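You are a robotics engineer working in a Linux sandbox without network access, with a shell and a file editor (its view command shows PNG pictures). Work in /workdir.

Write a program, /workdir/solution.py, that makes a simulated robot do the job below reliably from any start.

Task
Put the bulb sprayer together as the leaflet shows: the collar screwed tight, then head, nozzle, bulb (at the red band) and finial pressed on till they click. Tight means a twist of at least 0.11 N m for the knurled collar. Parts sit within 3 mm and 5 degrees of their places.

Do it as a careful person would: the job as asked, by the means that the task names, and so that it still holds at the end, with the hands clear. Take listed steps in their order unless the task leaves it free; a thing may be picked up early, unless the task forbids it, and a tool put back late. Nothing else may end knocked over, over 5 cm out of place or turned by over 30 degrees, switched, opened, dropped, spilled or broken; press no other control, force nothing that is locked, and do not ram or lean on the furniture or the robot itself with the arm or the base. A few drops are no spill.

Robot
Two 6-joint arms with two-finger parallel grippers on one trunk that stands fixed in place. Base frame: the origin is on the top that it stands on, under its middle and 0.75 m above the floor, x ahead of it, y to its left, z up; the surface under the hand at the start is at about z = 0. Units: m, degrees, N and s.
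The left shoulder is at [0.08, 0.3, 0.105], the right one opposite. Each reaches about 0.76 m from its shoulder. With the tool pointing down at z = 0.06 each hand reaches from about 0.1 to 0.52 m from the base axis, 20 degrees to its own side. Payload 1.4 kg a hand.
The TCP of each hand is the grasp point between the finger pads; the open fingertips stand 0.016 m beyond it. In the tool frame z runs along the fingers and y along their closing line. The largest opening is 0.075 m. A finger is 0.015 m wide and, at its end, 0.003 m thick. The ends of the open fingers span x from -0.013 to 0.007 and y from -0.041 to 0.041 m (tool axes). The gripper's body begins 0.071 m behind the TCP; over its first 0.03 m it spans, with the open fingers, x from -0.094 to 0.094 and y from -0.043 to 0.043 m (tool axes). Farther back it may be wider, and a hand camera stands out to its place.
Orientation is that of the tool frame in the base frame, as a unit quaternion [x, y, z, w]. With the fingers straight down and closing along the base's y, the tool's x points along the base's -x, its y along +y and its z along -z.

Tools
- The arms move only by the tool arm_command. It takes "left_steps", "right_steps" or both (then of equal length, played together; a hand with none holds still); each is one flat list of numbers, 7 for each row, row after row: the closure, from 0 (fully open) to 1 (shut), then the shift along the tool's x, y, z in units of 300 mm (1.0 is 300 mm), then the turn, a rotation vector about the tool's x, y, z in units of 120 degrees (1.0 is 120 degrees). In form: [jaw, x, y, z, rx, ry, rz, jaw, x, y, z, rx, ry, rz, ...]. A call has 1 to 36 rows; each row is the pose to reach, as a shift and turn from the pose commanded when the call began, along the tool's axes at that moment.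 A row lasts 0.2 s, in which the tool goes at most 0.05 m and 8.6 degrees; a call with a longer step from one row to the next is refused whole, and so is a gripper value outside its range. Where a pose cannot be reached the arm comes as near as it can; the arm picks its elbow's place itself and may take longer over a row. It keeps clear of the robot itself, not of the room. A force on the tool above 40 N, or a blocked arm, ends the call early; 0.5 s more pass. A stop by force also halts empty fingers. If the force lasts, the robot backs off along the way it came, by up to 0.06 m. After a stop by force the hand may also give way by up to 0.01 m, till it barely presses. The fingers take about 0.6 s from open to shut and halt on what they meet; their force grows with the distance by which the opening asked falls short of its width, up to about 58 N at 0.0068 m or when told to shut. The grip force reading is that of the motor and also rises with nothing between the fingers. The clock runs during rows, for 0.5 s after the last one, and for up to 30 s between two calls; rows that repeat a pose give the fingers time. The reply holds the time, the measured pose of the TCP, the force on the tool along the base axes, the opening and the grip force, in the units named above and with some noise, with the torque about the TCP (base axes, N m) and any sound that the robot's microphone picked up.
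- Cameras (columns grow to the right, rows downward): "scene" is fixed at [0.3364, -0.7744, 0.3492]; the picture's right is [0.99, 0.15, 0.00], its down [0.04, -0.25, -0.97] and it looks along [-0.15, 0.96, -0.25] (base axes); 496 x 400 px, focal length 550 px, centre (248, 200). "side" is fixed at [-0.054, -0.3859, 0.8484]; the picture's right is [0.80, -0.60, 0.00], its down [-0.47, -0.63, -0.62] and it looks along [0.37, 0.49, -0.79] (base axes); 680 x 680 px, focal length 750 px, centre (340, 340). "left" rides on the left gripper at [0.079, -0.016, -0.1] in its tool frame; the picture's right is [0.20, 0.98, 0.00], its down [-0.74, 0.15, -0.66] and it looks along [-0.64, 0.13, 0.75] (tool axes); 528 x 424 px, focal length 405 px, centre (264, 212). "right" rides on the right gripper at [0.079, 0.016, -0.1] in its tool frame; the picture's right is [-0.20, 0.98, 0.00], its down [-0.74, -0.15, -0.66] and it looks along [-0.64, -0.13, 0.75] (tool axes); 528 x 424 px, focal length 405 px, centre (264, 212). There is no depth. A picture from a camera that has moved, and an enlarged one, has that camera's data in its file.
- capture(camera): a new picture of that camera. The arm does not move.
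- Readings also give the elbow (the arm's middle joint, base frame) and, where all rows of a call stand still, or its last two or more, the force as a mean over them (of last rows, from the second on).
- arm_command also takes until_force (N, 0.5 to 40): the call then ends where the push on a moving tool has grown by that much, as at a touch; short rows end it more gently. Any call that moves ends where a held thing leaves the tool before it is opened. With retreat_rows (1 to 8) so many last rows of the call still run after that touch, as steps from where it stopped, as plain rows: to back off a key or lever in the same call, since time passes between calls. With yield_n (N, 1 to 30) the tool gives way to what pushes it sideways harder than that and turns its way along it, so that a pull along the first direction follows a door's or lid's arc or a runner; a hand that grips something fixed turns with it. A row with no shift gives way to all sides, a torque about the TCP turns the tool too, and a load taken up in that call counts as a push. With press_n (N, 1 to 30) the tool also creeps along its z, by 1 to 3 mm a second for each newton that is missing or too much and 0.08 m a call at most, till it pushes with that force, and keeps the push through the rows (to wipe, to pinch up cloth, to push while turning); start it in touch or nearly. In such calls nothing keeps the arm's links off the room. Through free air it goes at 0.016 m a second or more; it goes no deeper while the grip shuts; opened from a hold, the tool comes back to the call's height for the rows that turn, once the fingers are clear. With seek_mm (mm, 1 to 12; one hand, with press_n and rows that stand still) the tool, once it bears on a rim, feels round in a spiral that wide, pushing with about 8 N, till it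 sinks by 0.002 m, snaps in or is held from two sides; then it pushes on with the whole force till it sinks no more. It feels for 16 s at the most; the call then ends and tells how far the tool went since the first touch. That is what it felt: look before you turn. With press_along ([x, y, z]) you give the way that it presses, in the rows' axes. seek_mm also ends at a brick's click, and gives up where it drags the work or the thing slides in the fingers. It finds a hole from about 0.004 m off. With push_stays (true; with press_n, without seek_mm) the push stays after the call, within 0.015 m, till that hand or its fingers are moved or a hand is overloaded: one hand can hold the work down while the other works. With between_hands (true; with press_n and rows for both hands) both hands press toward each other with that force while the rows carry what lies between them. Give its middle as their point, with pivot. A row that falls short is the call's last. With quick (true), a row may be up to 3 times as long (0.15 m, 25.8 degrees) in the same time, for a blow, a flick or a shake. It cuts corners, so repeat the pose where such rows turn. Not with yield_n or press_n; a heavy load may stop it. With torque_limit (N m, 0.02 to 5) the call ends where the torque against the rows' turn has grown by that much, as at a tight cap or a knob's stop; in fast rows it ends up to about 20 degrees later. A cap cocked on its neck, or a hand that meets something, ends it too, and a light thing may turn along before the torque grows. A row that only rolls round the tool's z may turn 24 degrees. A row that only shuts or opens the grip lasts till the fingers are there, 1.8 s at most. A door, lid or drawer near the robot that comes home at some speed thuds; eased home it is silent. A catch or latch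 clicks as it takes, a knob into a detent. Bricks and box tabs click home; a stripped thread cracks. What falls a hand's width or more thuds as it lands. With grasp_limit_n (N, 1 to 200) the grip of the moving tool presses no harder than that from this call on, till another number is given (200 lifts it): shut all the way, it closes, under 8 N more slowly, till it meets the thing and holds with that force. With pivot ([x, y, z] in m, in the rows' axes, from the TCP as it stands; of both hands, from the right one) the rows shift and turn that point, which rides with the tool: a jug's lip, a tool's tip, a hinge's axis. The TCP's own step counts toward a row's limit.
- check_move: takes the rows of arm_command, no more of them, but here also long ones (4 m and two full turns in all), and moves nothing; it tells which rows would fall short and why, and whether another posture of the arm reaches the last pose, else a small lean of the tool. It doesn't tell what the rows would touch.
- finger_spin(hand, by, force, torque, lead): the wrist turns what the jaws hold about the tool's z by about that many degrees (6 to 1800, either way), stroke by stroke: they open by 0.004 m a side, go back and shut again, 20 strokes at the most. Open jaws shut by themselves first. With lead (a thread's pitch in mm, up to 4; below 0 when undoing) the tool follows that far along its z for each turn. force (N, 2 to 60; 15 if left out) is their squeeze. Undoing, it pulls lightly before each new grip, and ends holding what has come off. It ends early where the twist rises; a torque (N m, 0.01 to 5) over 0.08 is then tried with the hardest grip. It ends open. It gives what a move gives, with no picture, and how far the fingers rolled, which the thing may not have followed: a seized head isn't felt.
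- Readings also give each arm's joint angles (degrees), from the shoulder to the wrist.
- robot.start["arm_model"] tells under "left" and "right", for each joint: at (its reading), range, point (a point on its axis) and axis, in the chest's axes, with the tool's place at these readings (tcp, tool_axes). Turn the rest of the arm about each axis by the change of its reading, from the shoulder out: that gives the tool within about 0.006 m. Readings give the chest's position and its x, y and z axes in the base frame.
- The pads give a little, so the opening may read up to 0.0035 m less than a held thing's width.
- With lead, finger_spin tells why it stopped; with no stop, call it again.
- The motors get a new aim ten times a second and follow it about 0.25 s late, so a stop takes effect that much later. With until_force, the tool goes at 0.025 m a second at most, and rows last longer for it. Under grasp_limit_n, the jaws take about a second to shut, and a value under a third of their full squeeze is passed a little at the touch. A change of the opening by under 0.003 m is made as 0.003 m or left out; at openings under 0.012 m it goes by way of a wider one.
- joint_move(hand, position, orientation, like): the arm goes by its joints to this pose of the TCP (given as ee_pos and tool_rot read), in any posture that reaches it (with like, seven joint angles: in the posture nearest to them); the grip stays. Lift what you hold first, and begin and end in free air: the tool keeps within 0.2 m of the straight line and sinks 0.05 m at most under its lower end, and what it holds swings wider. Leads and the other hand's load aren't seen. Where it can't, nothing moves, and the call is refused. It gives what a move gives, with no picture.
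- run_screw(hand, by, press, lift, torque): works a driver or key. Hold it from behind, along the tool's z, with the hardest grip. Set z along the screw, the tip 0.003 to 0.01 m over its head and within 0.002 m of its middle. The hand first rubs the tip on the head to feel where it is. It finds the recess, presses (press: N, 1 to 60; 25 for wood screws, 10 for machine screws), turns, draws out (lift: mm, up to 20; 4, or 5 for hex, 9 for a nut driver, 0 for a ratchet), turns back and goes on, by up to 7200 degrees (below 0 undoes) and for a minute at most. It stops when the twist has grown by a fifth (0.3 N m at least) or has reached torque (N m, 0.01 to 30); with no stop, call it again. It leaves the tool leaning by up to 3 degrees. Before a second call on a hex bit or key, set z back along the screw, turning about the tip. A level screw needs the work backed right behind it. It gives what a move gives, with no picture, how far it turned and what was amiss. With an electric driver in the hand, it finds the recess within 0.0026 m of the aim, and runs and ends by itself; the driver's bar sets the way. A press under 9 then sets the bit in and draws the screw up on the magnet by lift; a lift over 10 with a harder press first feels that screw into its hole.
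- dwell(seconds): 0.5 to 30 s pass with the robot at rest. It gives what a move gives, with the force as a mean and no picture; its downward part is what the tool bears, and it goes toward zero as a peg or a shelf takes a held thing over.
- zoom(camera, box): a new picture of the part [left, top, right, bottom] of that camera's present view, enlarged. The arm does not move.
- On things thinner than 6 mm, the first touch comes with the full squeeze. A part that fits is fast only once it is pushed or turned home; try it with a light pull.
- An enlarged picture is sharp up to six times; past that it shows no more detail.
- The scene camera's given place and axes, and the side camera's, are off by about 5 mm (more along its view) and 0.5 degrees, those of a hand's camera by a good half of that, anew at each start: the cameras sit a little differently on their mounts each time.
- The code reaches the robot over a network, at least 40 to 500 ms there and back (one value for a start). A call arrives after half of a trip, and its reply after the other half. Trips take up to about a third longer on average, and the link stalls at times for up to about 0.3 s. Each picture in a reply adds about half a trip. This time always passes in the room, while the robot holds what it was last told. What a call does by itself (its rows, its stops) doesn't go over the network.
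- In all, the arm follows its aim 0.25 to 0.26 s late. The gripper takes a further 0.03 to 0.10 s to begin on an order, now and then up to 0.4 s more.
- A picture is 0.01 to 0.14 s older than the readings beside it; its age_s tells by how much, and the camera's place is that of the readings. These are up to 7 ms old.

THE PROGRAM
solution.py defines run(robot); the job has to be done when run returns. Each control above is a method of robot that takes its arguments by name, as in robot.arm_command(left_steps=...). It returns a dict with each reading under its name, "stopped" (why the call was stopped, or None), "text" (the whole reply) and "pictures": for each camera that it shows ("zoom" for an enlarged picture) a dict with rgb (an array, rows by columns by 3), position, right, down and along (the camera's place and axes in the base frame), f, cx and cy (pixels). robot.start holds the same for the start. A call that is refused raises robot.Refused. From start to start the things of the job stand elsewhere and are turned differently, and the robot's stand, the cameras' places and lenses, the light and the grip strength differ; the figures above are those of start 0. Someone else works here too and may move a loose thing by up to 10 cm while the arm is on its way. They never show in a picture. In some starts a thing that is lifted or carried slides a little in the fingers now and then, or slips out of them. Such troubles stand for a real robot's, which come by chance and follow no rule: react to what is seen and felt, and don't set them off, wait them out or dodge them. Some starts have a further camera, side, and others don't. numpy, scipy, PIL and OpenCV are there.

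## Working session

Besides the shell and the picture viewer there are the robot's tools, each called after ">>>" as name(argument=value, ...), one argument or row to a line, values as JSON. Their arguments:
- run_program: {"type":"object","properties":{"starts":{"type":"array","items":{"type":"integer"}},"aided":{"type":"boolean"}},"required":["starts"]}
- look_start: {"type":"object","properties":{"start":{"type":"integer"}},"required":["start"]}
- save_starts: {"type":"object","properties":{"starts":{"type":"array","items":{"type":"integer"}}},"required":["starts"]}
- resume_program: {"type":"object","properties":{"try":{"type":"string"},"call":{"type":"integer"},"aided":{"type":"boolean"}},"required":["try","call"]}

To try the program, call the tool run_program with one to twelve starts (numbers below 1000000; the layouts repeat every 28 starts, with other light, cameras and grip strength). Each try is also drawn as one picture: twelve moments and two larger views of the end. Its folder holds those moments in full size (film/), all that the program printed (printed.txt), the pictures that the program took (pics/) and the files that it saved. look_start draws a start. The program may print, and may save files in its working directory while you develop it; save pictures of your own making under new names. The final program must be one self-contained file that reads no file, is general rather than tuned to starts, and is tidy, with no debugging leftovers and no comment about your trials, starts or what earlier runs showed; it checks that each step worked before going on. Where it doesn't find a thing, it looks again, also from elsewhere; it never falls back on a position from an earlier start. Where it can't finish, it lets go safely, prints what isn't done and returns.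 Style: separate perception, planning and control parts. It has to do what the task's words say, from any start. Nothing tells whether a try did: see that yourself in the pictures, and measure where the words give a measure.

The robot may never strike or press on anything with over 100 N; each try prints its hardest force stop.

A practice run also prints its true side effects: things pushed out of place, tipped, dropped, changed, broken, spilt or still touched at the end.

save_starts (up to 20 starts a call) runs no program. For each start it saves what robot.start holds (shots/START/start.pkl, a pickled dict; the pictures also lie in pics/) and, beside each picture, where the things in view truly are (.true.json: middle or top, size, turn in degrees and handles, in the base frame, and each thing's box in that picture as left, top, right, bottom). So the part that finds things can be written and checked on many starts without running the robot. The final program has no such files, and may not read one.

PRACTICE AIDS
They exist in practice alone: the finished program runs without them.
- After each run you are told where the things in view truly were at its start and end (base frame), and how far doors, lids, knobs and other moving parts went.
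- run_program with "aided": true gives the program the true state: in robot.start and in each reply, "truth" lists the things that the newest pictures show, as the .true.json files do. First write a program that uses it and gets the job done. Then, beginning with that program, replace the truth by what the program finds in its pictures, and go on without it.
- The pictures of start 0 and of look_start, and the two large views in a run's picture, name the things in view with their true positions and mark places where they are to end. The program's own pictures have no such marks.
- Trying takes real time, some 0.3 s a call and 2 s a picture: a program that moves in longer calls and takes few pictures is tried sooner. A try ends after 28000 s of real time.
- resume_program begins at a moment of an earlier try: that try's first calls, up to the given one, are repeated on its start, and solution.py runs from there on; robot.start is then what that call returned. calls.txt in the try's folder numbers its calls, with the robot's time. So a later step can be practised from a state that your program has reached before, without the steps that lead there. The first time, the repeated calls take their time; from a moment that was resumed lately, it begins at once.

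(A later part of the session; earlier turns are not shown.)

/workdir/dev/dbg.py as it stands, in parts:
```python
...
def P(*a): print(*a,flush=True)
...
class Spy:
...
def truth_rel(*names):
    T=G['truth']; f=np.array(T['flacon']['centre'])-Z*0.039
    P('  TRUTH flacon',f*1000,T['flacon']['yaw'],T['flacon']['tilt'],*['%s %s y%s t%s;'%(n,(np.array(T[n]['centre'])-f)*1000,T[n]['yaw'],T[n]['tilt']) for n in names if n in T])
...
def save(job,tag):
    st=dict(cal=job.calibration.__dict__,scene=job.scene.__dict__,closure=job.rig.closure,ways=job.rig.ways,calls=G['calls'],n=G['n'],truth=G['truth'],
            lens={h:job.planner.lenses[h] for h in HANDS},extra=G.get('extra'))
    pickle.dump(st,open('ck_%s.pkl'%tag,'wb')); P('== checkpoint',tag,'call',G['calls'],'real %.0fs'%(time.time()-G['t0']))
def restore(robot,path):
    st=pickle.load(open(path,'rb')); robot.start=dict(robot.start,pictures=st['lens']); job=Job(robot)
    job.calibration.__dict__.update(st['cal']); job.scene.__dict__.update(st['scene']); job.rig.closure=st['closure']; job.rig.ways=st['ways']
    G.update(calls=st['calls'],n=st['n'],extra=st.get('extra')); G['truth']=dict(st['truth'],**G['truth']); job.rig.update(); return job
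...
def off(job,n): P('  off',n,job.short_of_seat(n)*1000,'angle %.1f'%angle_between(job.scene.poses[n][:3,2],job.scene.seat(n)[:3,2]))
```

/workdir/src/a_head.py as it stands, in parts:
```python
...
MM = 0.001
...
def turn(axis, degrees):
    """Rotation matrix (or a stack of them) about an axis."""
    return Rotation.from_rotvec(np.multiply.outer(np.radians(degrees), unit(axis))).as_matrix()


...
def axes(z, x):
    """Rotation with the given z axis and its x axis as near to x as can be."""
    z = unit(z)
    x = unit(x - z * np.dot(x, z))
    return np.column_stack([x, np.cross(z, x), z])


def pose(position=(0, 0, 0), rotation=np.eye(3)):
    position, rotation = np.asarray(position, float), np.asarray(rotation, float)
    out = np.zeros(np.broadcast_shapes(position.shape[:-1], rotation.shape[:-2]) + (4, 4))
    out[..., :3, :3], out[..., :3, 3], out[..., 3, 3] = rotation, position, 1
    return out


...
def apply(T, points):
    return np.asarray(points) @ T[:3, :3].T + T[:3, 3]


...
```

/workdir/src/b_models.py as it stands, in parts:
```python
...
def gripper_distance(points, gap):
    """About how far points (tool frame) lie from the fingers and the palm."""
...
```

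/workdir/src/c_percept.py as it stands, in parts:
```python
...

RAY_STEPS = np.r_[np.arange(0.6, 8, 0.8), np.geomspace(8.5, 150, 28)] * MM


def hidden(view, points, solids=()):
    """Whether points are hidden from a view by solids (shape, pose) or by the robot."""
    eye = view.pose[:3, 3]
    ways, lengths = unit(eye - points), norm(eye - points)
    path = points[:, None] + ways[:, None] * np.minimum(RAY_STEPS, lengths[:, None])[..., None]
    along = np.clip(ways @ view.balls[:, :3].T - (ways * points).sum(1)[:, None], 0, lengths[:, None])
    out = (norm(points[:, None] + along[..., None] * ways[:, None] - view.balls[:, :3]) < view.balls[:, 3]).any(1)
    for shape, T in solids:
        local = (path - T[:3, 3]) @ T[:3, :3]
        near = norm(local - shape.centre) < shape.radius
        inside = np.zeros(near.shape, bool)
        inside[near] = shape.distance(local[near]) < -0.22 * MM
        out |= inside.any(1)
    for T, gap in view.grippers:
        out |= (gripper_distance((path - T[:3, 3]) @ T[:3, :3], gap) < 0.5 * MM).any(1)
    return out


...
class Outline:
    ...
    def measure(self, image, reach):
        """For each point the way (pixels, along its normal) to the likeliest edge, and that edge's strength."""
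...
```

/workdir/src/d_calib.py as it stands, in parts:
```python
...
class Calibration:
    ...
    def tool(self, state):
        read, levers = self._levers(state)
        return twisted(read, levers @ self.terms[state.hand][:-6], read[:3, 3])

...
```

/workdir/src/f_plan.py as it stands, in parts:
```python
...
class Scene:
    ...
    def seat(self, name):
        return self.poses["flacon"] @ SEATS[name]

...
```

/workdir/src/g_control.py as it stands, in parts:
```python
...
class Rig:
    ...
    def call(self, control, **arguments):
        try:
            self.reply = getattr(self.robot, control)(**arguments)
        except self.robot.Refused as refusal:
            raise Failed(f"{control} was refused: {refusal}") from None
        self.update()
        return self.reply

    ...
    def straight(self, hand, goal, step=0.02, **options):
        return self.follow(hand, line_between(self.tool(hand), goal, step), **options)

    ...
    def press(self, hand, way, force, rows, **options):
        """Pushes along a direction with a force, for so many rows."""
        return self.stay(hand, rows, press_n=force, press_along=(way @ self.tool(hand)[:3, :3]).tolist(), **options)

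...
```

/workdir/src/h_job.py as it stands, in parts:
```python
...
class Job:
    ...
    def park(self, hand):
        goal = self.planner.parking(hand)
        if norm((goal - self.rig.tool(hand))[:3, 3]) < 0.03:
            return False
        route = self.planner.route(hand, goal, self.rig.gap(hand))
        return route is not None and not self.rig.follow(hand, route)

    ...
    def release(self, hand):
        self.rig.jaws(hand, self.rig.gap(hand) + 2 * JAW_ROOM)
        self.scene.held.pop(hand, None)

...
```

```bash
cd /workdir && cat src/g_control.py src/h_job.py dev/dbg.py dev/x2.py dev/off.py dev/mk.sh tmp/p1.py tmp/fits.py
```

```text
# ======================================================================================
# Control
# ======================================================================================

def read_joints(hand, reply):
    """An arm's joint angles, made finer by the tool pose that is read beside them."""
    q = np.delete(reply[f"{hand}_joint angles"], 2)
    read = pose(reply[f"{hand}_ee_pos"], Rotation.from_quat(reply[f"{hand}_tool_rot"]).as_matrix())
    J, frames = jacobian(hand, q)
    weights = 1 / np.r_[[0.11 * MM] * 3, np.radians([0.06] * 3)]
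    wanted = np.r_[twist_between(frames[-1], read, frames[-1][:3, 3]) * weights, np.zeros(6)]
    return q + np.degrees(np.linalg.lstsq(np.vstack([J * weights[:, None], np.eye(6) / np.radians(0.04)]), wanted, rcond=None)[0])


class Rig:
    """Sends moves to the robot, takes pictures and keeps the scene up with the readings."""

    ROWS = 36

    def __init__(self, robot, calibration, scene):
        self.robot, self.calibration, self.scene = robot, calibration, scene
        self.closure = dict.fromkeys(HANDS, 0.0)
        self.ways = dict.fromkeys(HANDS, np.zeros(6))
        self.reply, self.states = robot.start, {}
        self.update()

    def update(self):
        for hand in HANDS:
            self.states[hand] = ArmState(hand, read_joints(hand, self.reply), self.ways[hand], self.reply[f"{hand}_finger_gap"])
            self.scene.put(hand, self.calibration.tool(self.states[hand]), self.states[hand].gap)

    def tool(self, hand):
        return self.scene.hands[hand][0]

    def gap(self, hand):
        return self.scene.hands[hand][1]

    def call(self, control, **arguments):
        try:
            self.reply = getattr(self.robot, control)(**arguments)
        except self.robot.Refused as refusal:
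            raise Failed(f"{control} was refused: {refusal}") from None
        self.update()
        return self.reply

    def _rows(self, hand, joints):
        """Rows that lead from the first of these joint readings through the others."""
        for step in np.diff(joints, axis=0):
            self.ways[hand] = np.clip(self.ways[hand] + step / 0.15, -1, 1)
        tools = forward(hand, joints)
        steps = inverse(tools[0]) @ tools[1:]
        turns = np.degrees(Rotation.from_matrix(steps[:, :3, :3]).as_rotvec())
        return np.column_stack([np.full(len(steps), self.closure[hand]), steps[:, :3, 3] / 0.3, turns / 120]).ravel().tolist()

    def follow(self, hand, tools, **options):
        """Takes a hand through true poses. Returns why it stopped early, or None."""
        joints = np.array([self.calibration.joints_for(hand, T) for T in (self.tool(hand), *tools)])
        if np.isnan(joints).any():
            raise Failed(f"the {hand} arm is too short for its move")
        for first in range(0, len(tools), self.ROWS):
            reply = self.call("arm_command", **{f"{hand}_steps": self._rows(hand, joints[first:first + self.ROWS + 1])}, **options)
            if reply["stopped"] or "out of reach" in reply["text"]:
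                return reply["stopped"] or "out of reach"
        return None

    def straight(self, hand, goal, step=0.02, **options):
        return self.follow(hand, line_between(self.tool(hand), goal, step), **options)

    def stay(self, hand, rows, **options):
        return self.follow(hand, [self.tool(hand)] * rows, **options)

    def approach(self, hand, goal, point, axis, within, tries=5):
        """Brings a hand to a pose against an axis, anew till a point that rides with it (given at the goal) is on its
        line. Coming in the same way each time leaves the joints' friction as it will be on the way further in."""
        for _ in range(tries):
            lead = shifted(goal, axis * 4 * MM)
            self.follow(hand, [*line_between(self.tool(hand), lead), lead, shifted(goal, axis * 2 * MM), goal])
            off = twist_between(goal, self.tool(hand), point)[:3]
            if norm(np.cross(off, axis)) < within and abs(off @ axis) < 1.2 * MM:
                return

    def press(self, hand, way, force, rows, **options):
        """Pushes along a direction with a force, for so many rows."""
        return self.stay(hand, rows, press_n=force, press_along=(way @ self.tool(hand)[:3, :3]).tolist(), **options)

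    def jaws(self, hand, gap, **options):
        self.closure[hand] = float(np.clip(1 - gap / FULL_GAP, 0, 1))
        self.stay(hand, 1, **options)

    def relax(self, hand):
        """Takes back what a hand's command has gone beyond the thing that it pushes on."""
        self.call("joint_move", hand=hand, position=list(self.reply[f"{hand}_ee_pos"]), orientation=list(self.reply[f"{hand}_tool_rot"]))

    def look(self, hand, points=None):
        """A picture from a hand's camera, enlarged round the points if there are any."""
        state = self.states[hand]
        where = self.calibration.camera(state)
        if points is None:
            picture = self.robot.capture(camera=hand)["pictures"][hand]
        else:
            eye = Eye(self.robot.start["pictures"][hand], where)
            pixels = np.clip(eye.project(points), 0, eye.size)
            half = eye.size / 2 * np.clip((np.ptp(pixels, axis=0) / eye.size).max(), 1 / 6, 0.98)
            middle = np.clip((pixels.min(0) + pixels.max(0)) / 2, half, eye.size - half)
            picture = self.robot.zoom(camera=hand, box=np.r_[middle - half, middle + half].astype(int).tolist())["pictures"]["zoom"]
        return self.scene.block(View(picture, where, state), hand, self.tool(hand))


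# ======================================================================================
# The job
# ======================================================================================

STATION = np.array([0.24, 0.02])
CORNERS = np.array(list(itertools.product((-1, 1), repeat=3)))


class Job:
    def __init__(self, robot):
        self.calibration, self.scene = Calibration(), Scene()
        self.rig = Rig(robot, self.calibration, self.scene)
        self.planner = Planner(self.scene, self.calibration, robot.start["pictures"])
        self.views = []
        self.askew = np.eye(4)

    # ---- moving about

    def go(self, hand, goal, floor=0.0):
        """Takes a hand to a pose by a clear route, the other hand giving way if it has to."""
        route = self.planner.route(hand, goal, self.rig.gap(hand), floor)
        if route is None and self.park(OTHER[hand]):
            route = self.planner.route(hand, goal, self.rig.gap(hand), floor)
        if route is None:
            raise Failed(f"no clear route for the {hand} hand")
        stopped = self.rig.follow(hand, route)
        if stopped:
            raise Failed(f"the {hand} hand stopped on its way: {stopped}")

    def park(self, hand):
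        goal = self.planner.parking(hand)
        if norm((goal - self.rig.tool(hand))[:3, 3]) < 0.03:
            return False
        route = self.planner.route(hand, goal, self.rig.gap(hand))
        return route is not None and not self.rig.follow(hand, route)

    # ---- looking

    def survey(self):
        points = np.stack(np.meshgrid(np.arange(0.02, 0.44, 0.03), np.arange(-0.33, 0.4, 0.03), [0.015]), -1).reshape(-1, 3)
        points = points[cdist(points[:, :2], [[0, 0], BASE["left"][:2], BASE["right"][:2]]).min(1) > 0.08]
        for hand in HANDS:
            self.park(hand)
        for hand in HANDS:
            wanted = ramp(points[:, 1] * SIDE[hand], -0.16, -0.06) * (0.3 + ramp(points[:, 0], 0.08, 0.14))
            views = []
            for tool in self.planner.survey(hand, points, wanted, 8, 0.11):
                self.go(hand, tool, 0.1)
                views.append(self.rig.look(hand))
                self.calibration.add(views[-1])
            self.calibration.learn_mount(views)
            self.views += views
            self.park(hand)
        if not self.calibration.solve():
            raise Failed("the board is not in sight")
        self.scene.board = self.calibration.board_pose()
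        self.rig.update()
        for view in self.views:
            view.pose = self.calibration.camera(view.state)
            view.grippers[0] = self.calibration.tool(view.state), view.state.gap

    def around(self, name, room):
        T = self.scene.poses[name]
        hull = np.vstack([apply(T @ place, shape.hull[::4]) for shape, place in self.scene.members(name)])
        return (hull[:, None] + CORNERS * room).reshape(-1, 3)

    def recheck(self, name, hand):
        """Has a hand's camera confirm where a resting part is."""
        view = self.rig.look(hand, self.around(name, 8 * MM))
        view.slack = FIRM
        T = self.scene.poses[name]
        upright = abs(T[2, 2]) > 0.995
        body = Body(self.scene.members(name), T, information([4 * MM, 4 * MM, 0.6 * MM], [0.3, 0.3, 3] if upright else [2, 2, 10]), 7 * MM)
        fit_bodies([view], [body], self.scene.solids([name]))
        if body.support < 0.3 or body.colour < 0.35:
            raise Failed(f"the {name} is not where it was")
        self.scene.poses[name] = body.pose

    def measure(self, hand, name):
        """Looks with both cameras at a held part and at what it goes on."""
        scene = self.scene
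        part, base = scene.mating(hand, name)
        points = np.vstack([base.centre + CORNERS * 17 * MM, apply(part.pose, Z * 10 * MM) + CORNERS * 15 * MM])
        own, other = (self.rig.look(h, points) for h in (hand, OTHER[hand]))
        own.slack, read = FIRM, other.pose
        other.pose = self.askew @ read
        fit_bodies([own, other], [part, base], scene.solids([name, "flacon"]))
        self.askew = other.pose @ inverse(read)
        scene.held[hand] = name, inverse(self.rig.tool(hand)) @ part.pose
        scene.poses.update({name: part.pose, "flacon": base.pose})

    # ---- handling

    def take(self, name, pick):
        hand, scene, rig = pick.hand, self.scene, self.rig
        self.park(OTHER[hand])
        if rig.closure[hand]:
            rig.jaws(hand, FULL_GAP)
        self.go(hand, shifted(scene.poses[name] @ pick.grasp, Z * STANDOFF))
        self.recheck(name, hand)
        tool = scene.poses[name] @ pick.grasp
        rig.closure[hand] = 1 - (pick.width + 2 * JAW_ROOM) / FULL_GAP
        near = shifted(tool, Z * 0.012)
        rig.straight(hand, shifted(tool, Z * 0.025))
        rig.approach(hand, near, near[:3, 3], Z, 1 * MM, 3)
        rig.straight(hand, tool, until_force=8)
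        rig.jaws(hand, 0)
        if abs(rig.gap(hand) - pick.width) > 4.5 * MM:
            raise Failed(f"the {name} is not between the jaws")
        in_hand = inverse(rig.tool(hand)) @ scene.poses[name]
        wanted = inverse(pick.grasp)
        across = wanted[1, :3]
        in_hand = twisted(in_hand, np.r_[0, 0, 0, np.cross(in_hand[:3, :3] @ across, Y)], apply(in_hand, pick.grasp[:3, 3]))
        scene.held[hand] = name, shifted(in_hand, -Y * apply(in_hand, pick.grasp[:3, 3])[1])
        rig.update()

    def release(self, hand):
        self.rig.jaws(hand, self.rig.gap(hand) + 2 * JAW_ROOM)
        self.scene.held.pop(hand, None)

    def lay(self, hand, goal):
        name, in_hand = self.scene.held[hand]
        tool = goal @ inverse(in_hand)
        self.go(hand, shifted(tool, Z * 6 * MM))
        self.rig.straight(hand, shifted(tool, -Z * 1.5 * MM), until_force=5)
        self.release(hand)
        self.scene.poses[name] = shifted(goal, (self.scene.poses[name] - goal)[:3, 3] * [1, 1, 0])

    def aimed(self, hand, name, short):
        """The tool pose that has the held part in line with its seat and `short` of it."""
        T, seat = self.scene.poses[name], self.scene.seat(name)
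        return pose(apply(seat, Z * short), turn_between(T[:3, 2], seat[:3, 2]) @ T[:3, :3]) @ inverse(self.scene.held[hand][1])

    def short_of_seat(self, name):
        return apply(inverse(self.scene.seat(name)), self.scene.poses[name][:3, 3])

    def present(self, hand, name):
        """Brings a held part over its seat, with the other hand's camera watching."""
        other, seated = OTHER[hand], self.planner.seating(hand, name)
        if self.rig.closure[other]:
            self.rig.jaws(other, FULL_GAP)
        self.go(hand, shifted(seated, self.scene.seat(name)[:3, 2] * (TRAVEL[name] + HOVER)))
        routes = (self.planner.route(other, tool, FULL_GAP) for tool in self.planner.watch(hand, name, seated))
        route = next((route for route in routes if route is not None), None)
        if route is None or self.rig.follow(other, route):
            raise Failed(f"the {other} hand has no view of the {name}'s seat")
        self.askew = np.eye(4)

    def line_up(self, hand, name, short):
        self.measure(hand, name)
        for _ in range(4):
            seat = self.scene.seat(name)
            self.rig.approach(hand, self.aimed(hand, name, short), apply(seat, Z * short), seat[:3, 2], 0.5 * MM)
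            self.measure(hand, name)
            if norm(self.short_of_seat(name)[:2]) < 0.6 * MM and angle_between(self.scene.poses[name][:3, 2], self.scene.seat(name)[:3, 2]) < 1.5:
                return


# ---------------- dev hooks
import os,pickle,time,glob
np.set_printoptions(precision=1,suppress=True,linewidth=200)
G=dict(n=0,calls=0,truth={},job=None,verbose=True,t0=time.time())
def P(*a): print(*a,flush=True)
def _draw(view,bodies,others=()):
    im=view.rgb.copy(); solids=[s for b in bodies for s in b.solids()]+list(others)
    for b,c in zip(bodies,[(0,255,0),(0,255,255),(255,0,255)]):
        for u in Outline(view,b,solids,160).pixels: cv2.circle(im,tuple(int(x) for x in np.rint(u*16)),13,c,-1,cv2.LINE_AA,4)
    return im
def _name(b): return [n for n,s in SHAPES.items() if s is b.members[0][0]][0]
_fit=fit_bodies
def fit_bodies(views,bodies,others=(),**k):
    before=[b.pose for b in bodies]; vb=[v.pose for v in views]
    _fit(views,bodies,others,**k); G['n']+=1
    if not G['verbose']: return
    P('  fit%03d'%G['n'],*['%s d%s a%.1f s%.2f c%.2f n%d;'%(_name(b),twist_between(p,b.pose,b.centre)[:3]*1000,np.degrees(norm(twist_between(p,b.pose,b.centre)[3:])),b.support,b.colour,b.count) for b,p in zip(bodies,before)],
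      'views',*[twist_between(p,v.pose,bodies[0].centre)[:3]*1000 for p,v in zip(vb[1:],views[1:])])
    cv2.imwrite('fit%03d_%s.jpg'%(G['n'],_name(bodies[0])),np.hstack([_draw(v,bodies,others) for v in views[:4]])[:,:,::-1])
class Spy:
    def __init__(s,robot): s._r=robot; s.start=robot.start; s.Refused=robot.Refused; s._note(robot.start)
    def _note(s,r):
        for t in r.get('truth') or []: G['truth'][t['name'].split()[-1]]=t
    def __getattr__(s,name):
        def f(**k):
            G['calls']+=1
            try: r=getattr(s._r,name)(**k)
            except s._r.Refused as e: P('REFUSED',name,e); G['calls']-=1; raise
            s._note(r)
            if name not in('zoom','capture'):
                extra=[l[:90] if 'changed by as much' in l else l for l in r['text'].split('\n') if l and not l.startswith(('left_','right_','time_s','chest','left joints','right joints'))]
                opts={a:b for a,b in k.items() if not a.endswith('_steps') and a not in('position','orientation')}
                if opts or extra or r['stopped']:
                    hs=[k['hand']] if 'hand' in k else [h for h in HANDS if h+'_steps' in k]
                    P('   #%d %.0fs'%(G['calls'],r['time_s']),name,opts,*['%s F%s T%s gap%.1f'%(h[0],np.array(r[h+'_ft_force']),r[h+'_ft_torque'],r[h+'_finger_gap']*1000) for h in hs],'STOP' if r['stopped'] else '',' | '.join(extra)[:400])
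            return r
        return f
def truth_rel(*names):
    T=G['truth']; f=np.array(T['flacon']['centre'])-Z*0.039
    P('  TRUTH flacon',f*1000,T['flacon']['yaw'],T['flacon']['tilt'],*['%s %s y%s t%s;'%(n,(np.array(T[n]['centre'])-f)*1000,T[n]['yaw'],T[n]['tilt']) for n in names if n in T])
def from_truth(job):
    T=G['truth']; sc=job.scene; B=sc.board; tb=T['board']; M=B@inverse(pose([*tb['centre'][:2],BOARD_TOP],turn(Z,tb['yaw']+90)))
    sc.poses['tube']=B@pose(np.array([45,220,63])*MM); sc.poses['nozzle']=B@pose(np.array([-45,-228,14])*MM,axes(Y,Z)); sc.poses['bulb']=B@pose(np.array([65,-142.5,20])*MM,axes(-Y,Z))
    for n in ['flacon','ring','collar','head','finial']:
        S=SHAPES[n]; c=apply(M,T[n]['centre']); t=T[n]['tilt']; best=(-1,None)
        W=[v for v in job.views if v.shows(v.project(c),25)]
        for R in [turn(Z,a)@turn(X,t)@turn(Z,f) for a in (range(0,360,10) if t%180 else [0]) for f in ((0,180) if n=='head' else (0,))]:
            b=Body([(S,np.eye(4))],pose(c-R@S.centre,R),information(3*MM,5 if t%180 else 0.1),reach=4*MM)
            s=np.sum([colour_match(v,b,[]) for v in W[:4]],0); s=s[1]/max(s[0],1)
            if s>best[0]: best=(s,b)
        b=best[1]; first=[v.pose for v in W]
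        if t%180: fit_bodies(W[:4],[b])
        for v,p in zip(W,first): v.pose=p
        sc.poses[n]=shifted(b.pose,-Z*Room(sc,'left').ground(apply(b.pose,S.hull)).min())
def save(job,tag):
    st=dict(cal=job.calibration.__dict__,scene=job.scene.__dict__,closure=job.rig.closure,ways=job.rig.ways,calls=G['calls'],n=G['n'],truth=G['truth'],
            lens={h:job.planner.lenses[h] for h in HANDS},extra=G.get('extra'))
    pickle.dump(st,open('ck_%s.pkl'%tag,'wb')); P('== checkpoint',tag,'call',G['calls'],'real %.0fs'%(time.time()-G['t0']))
def restore(robot,path):
    st=pickle.load(open(path,'rb')); robot.start=dict(robot.start,pictures=st['lens']); job=Job(robot)
    job.calibration.__dict__.update(st['cal']); job.scene.__dict__.update(st['scene']); job.rig.closure=st['closure']; job.rig.ways=st['ways']
    G.update(calls=st['calls'],n=st['n'],extra=st.get('extra')); G['truth']=dict(st['truth'],**G['truth']); job.rig.update(); return job
def dump_views(views,name):
    pickle.dump([dict(rgb=v.rgb,f=v.f,middle=v.middle,pose=v.pose,grippers=v.grippers,balls=v.balls,state=v.state.__dict__) for v in views],open(name,'wb'))
_approach=Rig.approach
def approach(self,hand,goal,point,axis,within,tries=5):
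    offs=[]; f=self.follow
    def follow(h,t,**k):
        r=f(h,t,**k); offs.append(twist_between(goal,self.tool(hand),point)[:3]*1000); return r
    self.follow=follow
    try: _approach(self,hand,goal,point,axis,within,tries)
    finally: del self.follow
    P('  approach',*offs)
Rig.approach=approach
def off(job,n): P('  off',n,job.short_of_seat(n)*1000,'angle %.1f'%angle_between(job.scene.poses[n][:3,2],job.scene.seat(n)[:3,2]))
def run(robot):
    robot=Spy(robot); job=Job(robot); sc,rig,pl=job.scene,job.rig,job.planner
    job.survey(); P('board',job.calibration.board*[1000,1000,1],job.calibration.misfit,len(job.calibration.sights)); dump_views(job.views,'survey.pkl')
    from_truth(job); save(job,'survey')
    for k in range(3):
        spot=pl.free_spots('flacon',STATION,1,0.02)[0]; F=sc.poses['flacon']
        p=pl.move('flacon',[(0,pose(spot,turn(Z,a)@F[:3,:3])) for a in (-45,45)])
        try: job.take('flacon',p); break
        except Failed as e:
            P(e); keep=dict(sc.poses); rig.look(p.hand); job.park(p.hand); rig.look(p.hand); rig.robot.capture(camera='scene'); from_truth(job); sc.poses.update({n:T for n,T in keep.items() if n!='flacon'})
    job.lay(p.hand,p.lay); save(job,'flacon')
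    for n in ['ring','tube','collar']:
        p=pl.fetch(n); P(n,p.hand); job.take(n,p); h=p.hand
        if n=='tube': rig.straight(h,shifted(rig.tool(h),Z*(TRAVEL[n]+HOVER)))
        job.present(h,n); job.line_up(h,n,TRAVEL[n]+3*MM); off(job,n); save(job,n+'_lined')
        if n!='collar': rig.straight(h,job.aimed(h,n,8*MM),step=0.005,until_force=8); off(job,n)
        rig.press(h,-Z,3,15); off(job,n)
        job.measure(h,n); off(job,n); truth_rel(n)
        if n=='collar': save(job,'collar_on'); break
        job.release(h); del sc.poses[n]; sc.fitted.append(n); save(job,n)
# offline helpers
import os,sys,glob,pickle,json,time
os.environ.setdefault('OPENBLAS_NUM_THREADS','1')
for f in sorted(glob.glob('/workdir/src/[a-z]_*.py')): exec(compile(open(f).read(),f,'exec'))
np.set_printoptions(precision=4,suppress=True,linewidth=170)
def oldviews(run):
    L=pickle.load(open(run+'/log.pkl','rb')); V=[]; last={}; way={}
    for e in L:
        h=e['cam']; p=e['pic']; G=pose(p['position'],axes(p['along'],np.asarray(p['right']))); v=View(p,G,None); v.given=G; v.hand=h; q=solve_joints(h,v.given@inverse(camera_mount(h)))
        w=way.get(h,np.zeros(6)); d=q-last.get(h,q); w=np.where(np.abs(d)>0.5,np.sign(d),w); way[h]=w; last[h]=q
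        v.state=ArmState(h,q,w,e['st'][h+'_finger_gap']); v.tag=e['tag']; v.truth=e['st'].get('truth'); V.append(v)
    return V
def draw(view,bodies,others=(),k=1):
    im=cv2.resize(view.rgb,None,fx=k,fy=k,interpolation=cv2.INTER_CUBIC); solids=[s for b in bodies for s in b.solids()]+list(others)
    for b,c in zip(bodies,[(0,255,0),(0,255,255),(255,0,255),(255,255,0)]*5):
        o=Outline(view,b,solids,160)
        for u in (o.pixels+0.5)*k-0.5: cv2.circle(im,tuple(int(x) for x in np.rint(u*16)),14,c,-1,cv2.LINE_AA,4)
    return im
def sheet(ims,cols,w=None,out='/workdir/tmp/a.png'):
    if w: ims=[cv2.resize(i,(w,int(w*424/528)),interpolation=cv2.INTER_AREA) for i in ims]
    ims=list(ims)
    while len(ims)%cols: ims.append(ims[0]*0)
    cv2.imwrite(out,np.vstack([np.hstack(ims[i:i+cols]) for i in range(0,len(ims),cols)])[:,:,::-1])
def label(im,t): cv2.putText(im,t,(3,20),0,0.6,(0,0,0),4); cv2.putText(im,t,(3,20),0,0.6,(255,255,0),1); return im
def loadviews(path):
    V=[]
    for d in pickle.load(open(path,'rb')):
        v=View(dict(rgb=d['rgb'],f=d['f'],cx=d['middle'][0]+0.5,cy=d['middle'][1]+0.5),d['pose'],ArmState(**d['state'])); v.grippers=d['grippers']; v.balls=d['balls']; V.append(v)
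    return V
#!/bin/bash
# usage: mk.sh [extra files...]  -> solution.py
cd /workdir; cat src/[a-z]_*.py "$@" > solution.py; python3 -m py_compile solution.py && wc -l solution.py
exec(open('dev/off.py').read())
def truth(s):
    T={}
    for f in glob.glob(f'shots/{s}/pics/*.true.json'):
        for t in json.load(open(f))['things']: T[t['name'].split()[-1]]=t
    return T
LENS=pickle.load(open('shots/9/start.pkl','rb'))['pictures']
def world(s,seed=0):
    T=truth(s); sc=Scene(); rng=np.random.default_rng(s+100*seed); b=T['board']; sc.board=pose([*b['centre'][:2],BOARD_TOP],turn(Z,b['yaw']+90))
    B=sc.board
    sc.poses['tube']=B@pose(np.array([45,220,63])*MM); sc.poses['nozzle']=B@pose(np.array([-45,-228,14])*MM,axes(Y,Z)); sc.poses['bulb']=B@pose(np.array([65,-142.5,20])*MM,axes(-Y,Z))
    for n in ['flacon','ring','collar','head','finial']:
        if n not in T: continue
        R=turn(Z,rng.uniform(0,360))@turn(X,T[n]['tilt'] if n!='ring' else 0)
        P=pose(np.array(T[n]['centre'])-R@SHAPES[n].centre,R); g=Room(sc,'left').ground(apply(P,SHAPES[n].hull)).min()
        sc.poses[n]=shifted(P,-Z*g)
    for h in HANDS: sc.hands[h]=(Planner.parking(h),FULL_GAP)
    return sc,Planner(sc,Calibration(),LENS)
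def desc(p,sc,n):
    if p is None: return None
    lean=np.degrees(np.arctan2(p.grasp[2,0],-p.grasp[2,2])); T=sc.poses[n]@p.grasp
    return '%s lean %d tilt %d%s'%(p.hand[0],round(lean),angle_between(T[:3,2],-Z),'' if p.lay is None else ' LAY')
if __name__=='__main__':
  print(Planner.parking('left'))
  for s in range(0,28):
    sc,pl=world(s); out=[]; t0=time.time()
    spot=pl.free_spots('flacon',np.array([0.24,0.02]),1,0.02)[0]; F=sc.poses['flacon']
    p=pl.move('flacon',[(0,pose(spot,turn(Z,a)@F[:3,:3])) for a in (0,-45,45)]); out.append(desc(p,sc,'flacon')); sc.poses['flacon']=pose(spot,turn(Z,180))
    for n in SEATS:
        if n not in sc.poses: sc.fitted.append(n); continue
        for k in range(3):
            try: p=pl.fetch(n)
            except Failed as e: out.append(n+' FAIL'); break
            out.append(n[:2]+':'+desc(p,sc,n))
            if p.lay is None: break
            sc.poses[n]=p.lay
        del sc.poses[n]; sc.fitted.append(n)
    print(s,spot[:2].round(2),' | '.join(map(str,out)).replace('lean ','').replace(' tilt ','/'),'%.0fs'%(time.time()-t0),flush=True)
import cv2,numpy as np,glob,sys
d=glob.glob('runs/'+sys.argv[1]+'*')[0]+'/'
ims=[cv2.imread(glob.glob(d+'fit%03d*'%int(k))[0]) for k in sys.argv[2:]]
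T=[i[:,k:k+528] for i in ims for k in range(0,i.shape[1],528)]
while len(T)%4: T.append(T[0]*0)
cv2.imwrite('tmp/a.png',cv2.resize(np.vstack([np.hstack(T[i:i+4]) for i in range(0,len(T),4)]),None,fx=0.72,fy=0.72,interpolation=cv2.INTER_AREA))
```

View /workdir/start0/pics/000_side.png

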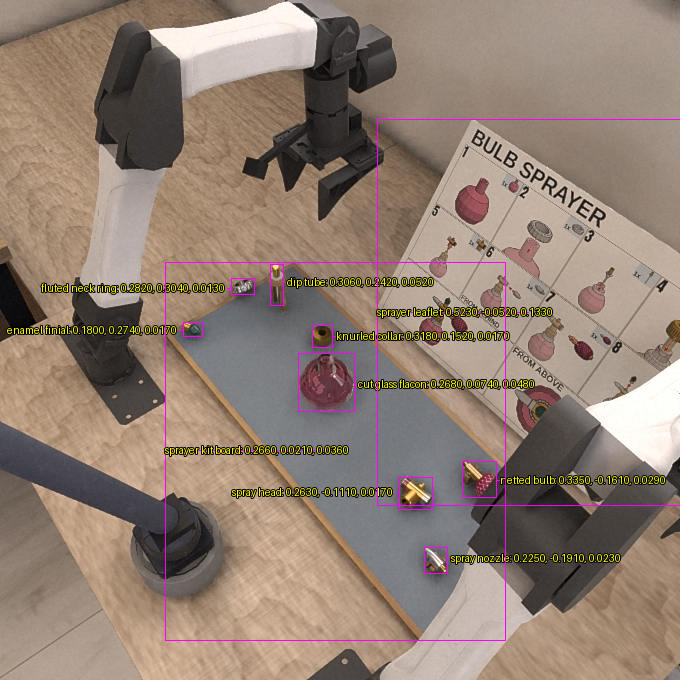

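```bash
cd /workdir && cat runs/014_start9/printed.txt | cut -c1-260 | tail -60; nproc; free -g
```

```text
   #43 90s arm_command {'until_force': 8} l F[ 0.2 -0.1  1.5] T[0.04, 0.02, -0.03] gap31.6  
   #46 95s arm_command {'until_force': 5} l F[ 0.6 -3.2  1.5] T[0.07, 0.01, 0.02] gap19.2 STOP stopped in row 1 (left hand): the force on the tool changed by as much as was asked; the c
== checkpoint flacon call 47 real 63s
ring left
  fit004 ring d[ 0.6 -1.   0.9] a0.2 s0.48 c0.78 n220; views
  approach [ 0.   1.  -0.3] [ 0.5 -2.1  1.3] [-2.  -0.1 -0.5]
   #55 112s arm_command {'until_force': 8} l F[-4.7 -0.6 -0.7] T[0.0, -0.01, 0.0] gap45.1  
  fit005 ring d[-1.4 -1.3  2.5] a2.2 s0.36 c0.70 n271; flacon d[-0.9 -0.7 -2.5] a0.0 s0.17 c0.40 n98; views [-1.8 -0.7 -0.8]
  approach [ 0.7 -0.1  3.4] [-0.4 -0.9  2.6] [-0.4 -0.9  0.8] [-0.9 -0.7  0.1] [-0.1 -0.2  0. ]
  fit006 ring d[-1.9 -0.2 -1.4] a1.4 s0.34 c0.67 n282; flacon d[ 0.5  0.6 -2.5] a0.1 s0.26 c0.43 n90; views [-1.1 -0.3  0.7]
  approach [-1.7 -0.6  1.3] [-2.  -0.7  1.2] [-2.  -0.8  1. ] [-1.1 -0.3  0.7] [-1.2 -0.3  0.5]
  fit007 ring d[ 0.5  0.2 -0.7] a2.4 s0.29 c0.60 n282; flacon d[-0.7 -0.9  1.9] a0.2 s0.31 c0.55 n85; views [-1.7 -0.6  1.7]
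  approach [ 1.8  1.7 -1.8] [ 4.5  2.4 -7.1] [ 3.8  1.4 -1.2] [ 2.1  0.8 -0.9] [ 0.2 -1.   1.4]
  fit008 ring d[ 0.   0.3 -0.4] a0.5 s0.26 c0.64 n280; flacon d[1.5 0.8 2.2] a0.5 s0.47 c0.66 n95; views [0.1 0.9 3. ]
  approach [-0.8  0.2 -0.7] [-1.2 -0.1 -1. ] [-0.5 -0.3  1. ] [-0.2  0.3  0.1]
  fit009 ring d[-1.4 -0.6 -0.5] a2.2 s0.24 c0.60 n287; flacon d[-0.1  0.1  1.3] a0.3 s0.49 c0.55 n87; views [-0.2  0.3  1.2]
  off ring [-1.2  0.7 23.6] angle 1.9
== checkpoint ring_lined call 87 real 120s
   #88 159s arm_command {'until_force': 8} l F[ 2.6 -2.7  1.9] T[0.01, 0.07, 0.02] gap30.2  
  off ring [-0.4  1.   8.4] angle 0.6
   #89 162s arm_command {'press_n': 3, 'press_along': [-0.016318968628917727, -0.008454003769757037, 0.9998310962773411]} l F[ 2.5 -3.   7.1] T[0.02, 0.04, 0.02] gap30.2  
  off ring [-0.1  0.5 -1.4] angle 0.5
  fit010 ring d[-0.4  0.2 -1.8] a2.3 s0.28 c0.60 n120; flacon d[-1.3 -0.8  1. ] a0.2 s0.65 c0.48 n96; views [-0.6  0.2  1. ]
  off ring [ 2.3  0.4 -4.1] angle 1.8
  TRUTH flacon [242.  19.   9.] 7.0 0 ring [ 1.  1. 61.] y-137.0 t1;
== checkpoint ring call 92 real 130s
tube left
  fit011 tube d[-0.6 -0.4  0.4] a0.3 s0.57 c0.87 n99; views
  approach [ 2.9 -0.3  1.8] [-0.5  0.1  0.9]
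   #100 181s arm_command {'until_force': 8} l F[0.3 0.5 2.4] T[-0.04, 0.02, -0.08] gap21.6  
  fit012 tube d[ 0.3 -0.7  0.2] a0.3 s0.67 c0.99 n135; flacon d[ 1.   2.3 -0.8] a0.4 s0.56 c0.95 n337; views [-2.4 -0.1  0.9]
  approach [-0.3 -0.4  1.5] [1.2 0.  0.3] [-0.9  1.6 -0.7] [-0.1 -0.3 -0.5]
  fit013 tube d[-0.1  0.1 -0.3] a0.3 s0.60 c0.97 n136; flacon d[-0.4 -0.8  0.6] a0.3 s0.56 c0.94 n365; views [-0.3 -0.5  0.3]
  off tube [ 0.2 -0.1 61.6] angle 0.5
== checkpoint tube_lined call 112 real 162s
   #113 204s arm_command {'until_force': 8} l F[-0.3 -1.   2. ] T[0.04, 0.02, 0.02] gap8.4  
  off tube [ 2.2 -1.5  8.8] angle 0.2
   #114 208s arm_command {'press_n': 3, 'press_along': [0.27032536633784804, 0.02256942757065139, 0.9625044505109788]} l F[-1.   0.8  7.1] T[0.1, 0.02, 0.03] gap8.4  
  off tube [ 1.5 -0.5 -1.1] angle 0.3
  fit014 tube d[-1.   0.9  1.2] a0.7 s0.76 c1.00 n76; flacon d[0.6 1.4 0.2] a0.3 s0.46 c0.94 n302; views [0.7 1.3 0.2]
  off tube [ 0.   0.3 -0.2] angle 0.5
  TRUTH flacon [242.  19.   9.] 7.0 0 tube [ 1.  0. 58.] y-117.0 t2;
== checkpoint tube call 117 real 172s
collar left
  fit015 collar d[ 0.6  0.2 -0.2] a0.1 s0.74 c0.99 n179; views
  approach [ 0.2 -0.6 -0.1]
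   #124 226s arm_command {'until_force': 8} l F[-0.6  0.3  1.9] T[-0.02, 0.09, 0.05] gap38.9  
  fit016 collar d[-1.1 -2.   1.6] a1.7 s0.55 c0.99 n233; flacon d[ 0.5 -2.3  0.8] a0.2 s0.61 c0.97 n175; views [ 3.3 -1.9  1.1]
  approach [ 0.4 -2.  -0.1] [ 0.5 -1.2  0.5] [0.6 0.5 0.4] [-0.5  0.8 -1.3] [-0.5  1.1  0.9]
  fit017 collar d[-0.4 -0.7  0.7] a0.5 s0.67 c0.97 n233; flacon d[-0.7 -0.9  1.1] a0.1 s0.60 c0.97 n155; views [ 1.8 -1.6 -0.1]
  approach [-0.5 -0.6  0.8] [-0.6 -0.  -0.6] [ 0.8 -0.5  1.6] [-0.2  0.1 -1. ]
  fit018 collar d[-0.   0.   0.1] a0.2 s0.66 c0.96 n232; flacon d[-0.3 -0.4  0.4] a0.2 s0.67 c0.98 n144; views [ 1.  -0.6 -0.2]
  off collar [ 0.4  0.3 32.5] angle 0.4
== checkpoint collar_lined call 143 real 215s
   #144 265s arm_command {'press_n': 3, 'press_along': [0.0101831531460169, 0.005921560188156279, 0.9999306168514607]} l F[ 0.7 -0.8  2.8] T[0.04, 0.05, 0.01] gap27.0  
  off collar [ 1.2  0.1 13.9] angle 0.4
  fit019 collar d[-0.  -0.   0.1] a0.4 s0.70 c0.93 n226; flacon d[ 0.2  0.2 -0.8] a0.0 s0.75 c0.80 n48; views [-0.9  0.7 -0.3]
  off collar [ 0.8  0.  14.7] angle 0.3
  TRUTH flacon [242.  19.   9.] 7.0 0 collar [ 1.  1. 91.] y162.0 t1;
== checkpoint collar_on call 146 real 220s
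2
               total        used        free      shared  buff/cache   available
Mem:               3           0           3           0           0           3
Swap:              0           0           0
```

```bash
cd /workdir && python3 - <<'E'
import re
s=open('src/c_percept.py').read()
s=s.replace('''    for T, gap in view.grippers:
        out |= (gripper_distance((path - T[:3, 3]) @ T[:3, :3], gap) < 0.5 * MM).any(1)
''','''    path = np.hstack([path, eye - ways[:, None] * np.minimum(EYE_STEPS, lengths[:, None])[..., None]])
    for T, gap in view.grippers:
        out |= (gripper_distance((path - T[:3, 3]) @ T[:3, :3], gap) < 0.5 * MM).any(1)
''')
s=s.replace('''np.geomspace(8.5, 150, 28)] * MM
''','''np.geomspace(8.5, 150, 28)] * MM
EYE_STEPS = np.arange(76, 160, 4) * MM
''')
open('src/c_percept.py','w').write(s)
E
cat > dev/x5.py <<'E'
def tr(job,*n):
    job.rig.robot.capture(camera='scene'); truth_rel(*n)
def run(robot):
    robot=Spy(robot); job=restore(robot,'/workdir/runs/014_start9/ck_collar_on.pkl'); sc,rig,pl=job.scene,job.rig,job.planner
    h='left'
    rig.press(h,-Z,4,25); off(job,'collar'); job.measure(h,'collar'); off(job,'collar'); tr(job,'collar')
    P(rig.reply['left_joint angles'])
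    for k in range(3):
        r=rig.call('finger_spin',hand=h,by=360,force=15,torque=0.15,lead=2); P(r['text']); off(job,'collar'); tr(job,'collar')
E
dev/mk.sh dev/dbg.py dev/x5.py
```

```text
1636 solution.py
```

>>> resume_program(
  try="014_start9",
  call=146,
  aided=true,
)

```text
start 9: the program ran to its end; ended at 280 s after 10 calls; force stops 0; side effects: at collar is still touched; picture: runs/016_start9/film.png
truly, at the start (base frame, m): cut glass flacon middle [0.258, -0.027, 0.048], turned -38.0 degrees; fluted neck ring middle [0.313, 0.264, 0.014], turned -101.0 degrees; dip tube middle [0.308, 0.22, 0.052], turned -90.0 degrees; knurled collar middle [0.34, 0.147, 0.017], turned -18.0 degrees; spray head middle [0.2, -0.138, 0.017], turned -112.0 degrees; spray nozzle middle [0.218, -0.211, 0.023], turned 167.0 degrees; netted bulb middle [0.328, -0.184, 0.029], turned 92.0 degrees; enamel finial middle [0.261, 0.182, 0.017], turned -80.0 degrees; sprayer leaflet middle [0.533, 0.013, 0.133], turned -87.0 degrees; sprayer kit board middle [0.263, 0.0, 0.036], turned -90.0 degrees
truly, at the end (base frame, m): cut glass flacon middle [0.243, 0.019, 0.048], turned 6.0 degrees; fluted neck ring middle [0.243, 0.019, 0.07], turned -138.0 degrees; dip tube middle [0.242, 0.018, 0.067], turned -116.0 degrees; knurled collar middle [0.243, 0.019, 0.088], turned 165.0 degrees; spray head middle [0.2, -0.138, 0.017], turned -112.0 degrees; spray nozzle middle [0.218, -0.211, 0.023], turned 167.0 degrees; netted bulb middle [0.328, -0.184, 0.029], turned 92.0 degrees; enamel finial middle [0.263, 0.183, 0.017], turned -23.0 degrees; sprayer kit board middle [0.263, 0.0, 0.036], turned -90.0 degrees; sprayer leaflet middle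 [0.533, 0.013, 0.133], turned -87.0 degrees
  off collar [ 1.7 -0.3  3.1] angle 1.6
  TRUTH flacon [242.  19.   9.] 7.0 0 collar [ 0.  0. 79.] y165.0 t1;
   #153 277s finger_spin {'hand': 'left', 'by': 360, 'force': 15, 'torque': 0.15, 'lead': 2} l F[ 2.6 -2.9  5. ] T[0.14, 0.07, -0.01] gap27.3 STOP fingers rolled: 0.0 | strokes: 0 | stopped: the wrist has no room to roll
time_s: 277.2
left_ee_pos: [0.2433, 0.0183, 0.1027]
left_tool_rot: [-0.415, 0.91, -0.011, 0.001]
left_ft_force: [2.6, -2.9, 5.0]
left_mean force: [2.31, -3.11, 5.34]
left_ft_torque: [0.14, 0.07, -0.01]
left_finger_gap: 0.0273
left_gripper_force: 17.9
left_joint angles: [49.4, 11.0, 0.0, 97.7, 70.1, 89.8, 98.5]
left_elbow: [0.1061, 0.2471, 0.3639]
right_ee_pos: [0.1101, 0.0776, 0.1566]
right_tool_rot: [0.015, 0.975, 0.055, 0.217]
right_ft_force: [0.4, 2.8, 0.7]
right_mean force: [0.18, 3.37, 1.54]
right_ft_torque: [-0.06, 0.03, 0.0]
right_finger_gap: 0.0751
right_gripper_force: 0.0
right_joint angles: [86.8, 17.7, 0.0, 76.6, 77.9, 114.7, 86.9]
right_elbow: [0.0647, -0.2001, 0.357]
chest position: [0.0001, 0.0, 0.1049]
chest axes: [[1.0, 0.0, 0.0], [0.0, 1.0, 0.0], [0.0, 0.0, 1.0]]
fingers rolled: 0.0
strokes: 0
stopped: the wrist has no room to roll
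  off collar [ 1.4 -0.8  2.7] angle 1.7
  TRUTH flacon [243.  19.   9.] 7.0 0 collar [ 0.  0. 79.] y165.0 t0;
   #155 280s finger_spin {'hand': 'left', 'by': 360, 'force': 15, 'torque': 0.15, 'lead': 2} l F[-3.2  3.9 -0.9] T[-0.14, 0.04, -0.02] gap27.3 STOP fingers rolled: 0.0 | strokes: 0 | stopped: the wrist has no room to roll
time_s: 279.6
left_ee_pos: [0.2428, 0.0176, 0.1028]
left_tool_rot: [-0.414, 0.91, -0.007, 0.002]
left_ft_force: [-3.2, 3.9, -0.9]
left_mean force: [-2.57, 3.42, -0.47]
left_ft_torque: [-0.14, 0.04, -0.02]
left_finger_gap: 0.0273
left_gripper_force: 16.8
left_joint angles: [49.7, 11.4, 0.0, 97.1, 70.7, 90.0, 98.5]
left_elbow: [0.107, 0.2451, 0.3637]
right_ee_pos: [0.1101, 0.0776, 0.1565]
right_tool_rot: [0.015, 0.975, 0.055, 0.217]
right_ft_force: [0.8, 2.7, 1.0]
right_mean force: [-0.06, 2.81, 1.45]
right_ft_torque: [-0.04, 0.02, -0.01]
right_finger_gap: 0.0751
right_gripper_force: 0.0
right_joint angles: [86.8, 17.7, 0.0, 76.6, 77.9, 114.7, 86.9]
right_elbow: [0.0647, -0.2001, 0.357]
chest position: [0.0001, 0.0, 0.1049]
chest axes: [[1.0, 0.0, 0.0], [0.0, 1.0, 0.0], [0.0, 0.0, 1.0]]
fingers rolled: 0.0
strokes: 0
stopped: the wrist has no room to roll
  off collar [ 0.6 -0.8  2.8] angle 1.3
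  TRUTH flacon [243.  19.   9.] 6.0 0 collar [ 0.  0. 79.] y165.0 t0;
```

```bash
cd /workdir && cat > dev/x5.py <<'E'
def tr(job,*n):
    job.rig.robot.capture(camera='scene'); truth_rel(*n)
def run(robot):
    robot=Spy(robot); job=restore(robot,'/workdir/runs/014_start9/ck_collar_on.pkl'); sc,rig,pl=job.scene,job.rig,job.planner
    h='left'
    rig.press(h,-Z,4,25); off(job,'collar'); job.measure(h,'collar'); off(job,'collar'); tr(job,'collar')
    job.release(h); job.park('right')
    T=rig.tool(h); c=sc.poses['collar'][:3,3]
    goal=pose(apply(sc.seat('collar'),Z*(3.8+9+4)*MM),turn(Z,110)@axes(-Z,T[:3,0]))
    rig.straight(h,goal); P(rig.reply['left_joint angles']); save(job,'c2')
    for k in range(3):
        r=rig.call('finger_spin',hand=h,by=360,force=15,torque=0.15,lead=2);  P(rig.reply['left_joint angles'],rig.tool(h)[:3,3]*1000); tr(job,'collar')
E
dev/mk.sh dev/dbg.py dev/x5.py
```

```text
1639 solution.py
```

>>> resume_program(
  try="014_start9",
  call=146,
  aided=true,
)

```text
start 9: the program ran to its end; ended at 284 s after 12 calls; force stops 0; side effects: at collar is still touched; picture: runs/017_start9/film.png
truly, at the start (base frame, m): cut glass flacon middle [0.258, -0.027, 0.048], turned -38.0 degrees; fluted neck ring middle [0.313, 0.264, 0.014], turned -101.0 degrees; dip tube middle [0.308, 0.22, 0.052], turned -90.0 degrees; knurled collar middle [0.34, 0.147, 0.017], turned -18.0 degrees; spray head middle [0.2, -0.138, 0.017], turned -112.0 degrees; spray nozzle middle [0.218, -0.211, 0.023], turned 167.0 degrees; netted bulb middle [0.328, -0.184, 0.029], turned 92.0 degrees; enamel finial middle [0.261, 0.182, 0.017], turned -80.0 degrees; sprayer leaflet middle [0.533, 0.013, 0.133], turned -87.0 degrees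; sprayer kit board middle [0.263, 0.0, 0.036], turned -90.0 degrees
truly, at the end (base frame, m): cut glass flacon middle [0.242, 0.019, 0.048], turned 7.0 degrees; fluted neck ring middle [0.243, 0.019, 0.07], turned -137.0 degrees; dip tube middle [0.242, 0.019, 0.067], turned -117.0 degrees; knurled collar middle [0.242, 0.019, 0.088], turned 168.0 degrees; spray head middle [0.2, -0.138, 0.017], turned -112.0 degrees; spray nozzle middle [0.218, -0.211, 0.023], turned 167.0 degrees; netted bulb middle [0.328, -0.184, 0.029], turned 92.0 degrees; enamel finial middle [0.263, 0.183, 0.017], turned -23.0 degrees; sprayer kit board middle [0.263, 0.0, 0.036], turned -90.0 degrees; sprayer leaflet middle [0.533, 0.013, 0.133], turned -87.0 degrees
   #147 271s arm_command {'press_n': 4, 'press_along': [0.0076920369907545975, 0.007233813310497788, 0.9999442507019686]} l F[-1.3  2.3  0.6] T[-0.03, 0.06, 0.02] gap27.0  
  off collar [ 0.1 -0.1  9.4] angle 0.7
  fit020 collar d[ 0.2  0.6 -1.7] a0.9 s0.73 c0.96 n200; flacon d[ 0.3 -0.2 -0.4] a0.1 s0.69 c0.89 n26; views [ 2.  -2.1  1.7]
  off collar [0.4 0.3 8.2] angle 1.5
  TRUTH flacon [242.  19.   9.] 7.0 0 collar [ 1.  1. 84.] y167.0 t1;
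   #152 276s arm_command {} l F[ 2.5 -2.  -0.1] T[-0.02, 0.01, -0.08] gap39.2  left hand out of reach, approached as far as the arm can: row 4 (row 4: joint 6 at its end (1 is at the shoulder); short by 0.002 m and 5.0 degrees)
[50.0, 9.0, 0.0, 99.7, 71.1, 90.3, 117.3]
== checkpoint c2 call 152 real 13s
   #153 279s finger_spin {'hand': 'left', 'by': 360, 'force': 15, 'torque': 0.15, 'lead': 2} l F[0.1 0.9 0.3] T[-0.07, 0.01, -0.06] gap27.3 STOP fingers rolled: 0.0 | strokes: 0 | stopped: the wrist has no room to roll
[50.1, 8.7, 0.0, 99.8, 71.5, 90.2, 117.4] [242.8  23.2 102.1]
  TRUTH flacon [242.  19.   9.] 7.0 0 collar [ 0.  0. 79.] y167.0 t0;
   #155 282s finger_spin {'hand': 'left', 'by': 360, 'force': 15, 'torque': 0.15, 'lead': 2} l F[ 2.5 -3.8  3.8] T[0.1, 0.08, -0.02] gap27.3 STOP fingers rolled: 0.0 | strokes: 0 | stopped: the wrist has no room to roll
[49.9, 8.6, 0.0, 99.9, 71.3, 90.2, 117.4] [243.7  23.6 102.2]
  TRUTH flacon [242.  19.   9.] 7.0 0 collar [ 0.  0. 79.] y168.0 t0;
   #157 284s finger_spin {'hand': 'left', 'by': 360, 'force': 15, 'torque': 0.15, 'lead': 2} l F[-2.1  1.7  0. ] T[-0.02, 0.05, 0.0] gap27.3 STOP fingers rolled: 0.0 | strokes: 0 | stopped: the wrist has no room to roll
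[50.0, 8.6, 0.0, 100.0, 71.2, 90.2, 117.4] [243.3  23.1 102.1]
  TRUTH flacon [242.  19.   9.] 7.0 0 collar [ 0.  0. 79.] y168.0 t0;
```

```bash
cd /workdir && sed -i 's/turn(Z,110)@axes/turn(Z,-80)@axes/' dev/x5.py && dev/mk.sh dev/dbg.py dev/x5.py
```

```text
1639 solution.py
```

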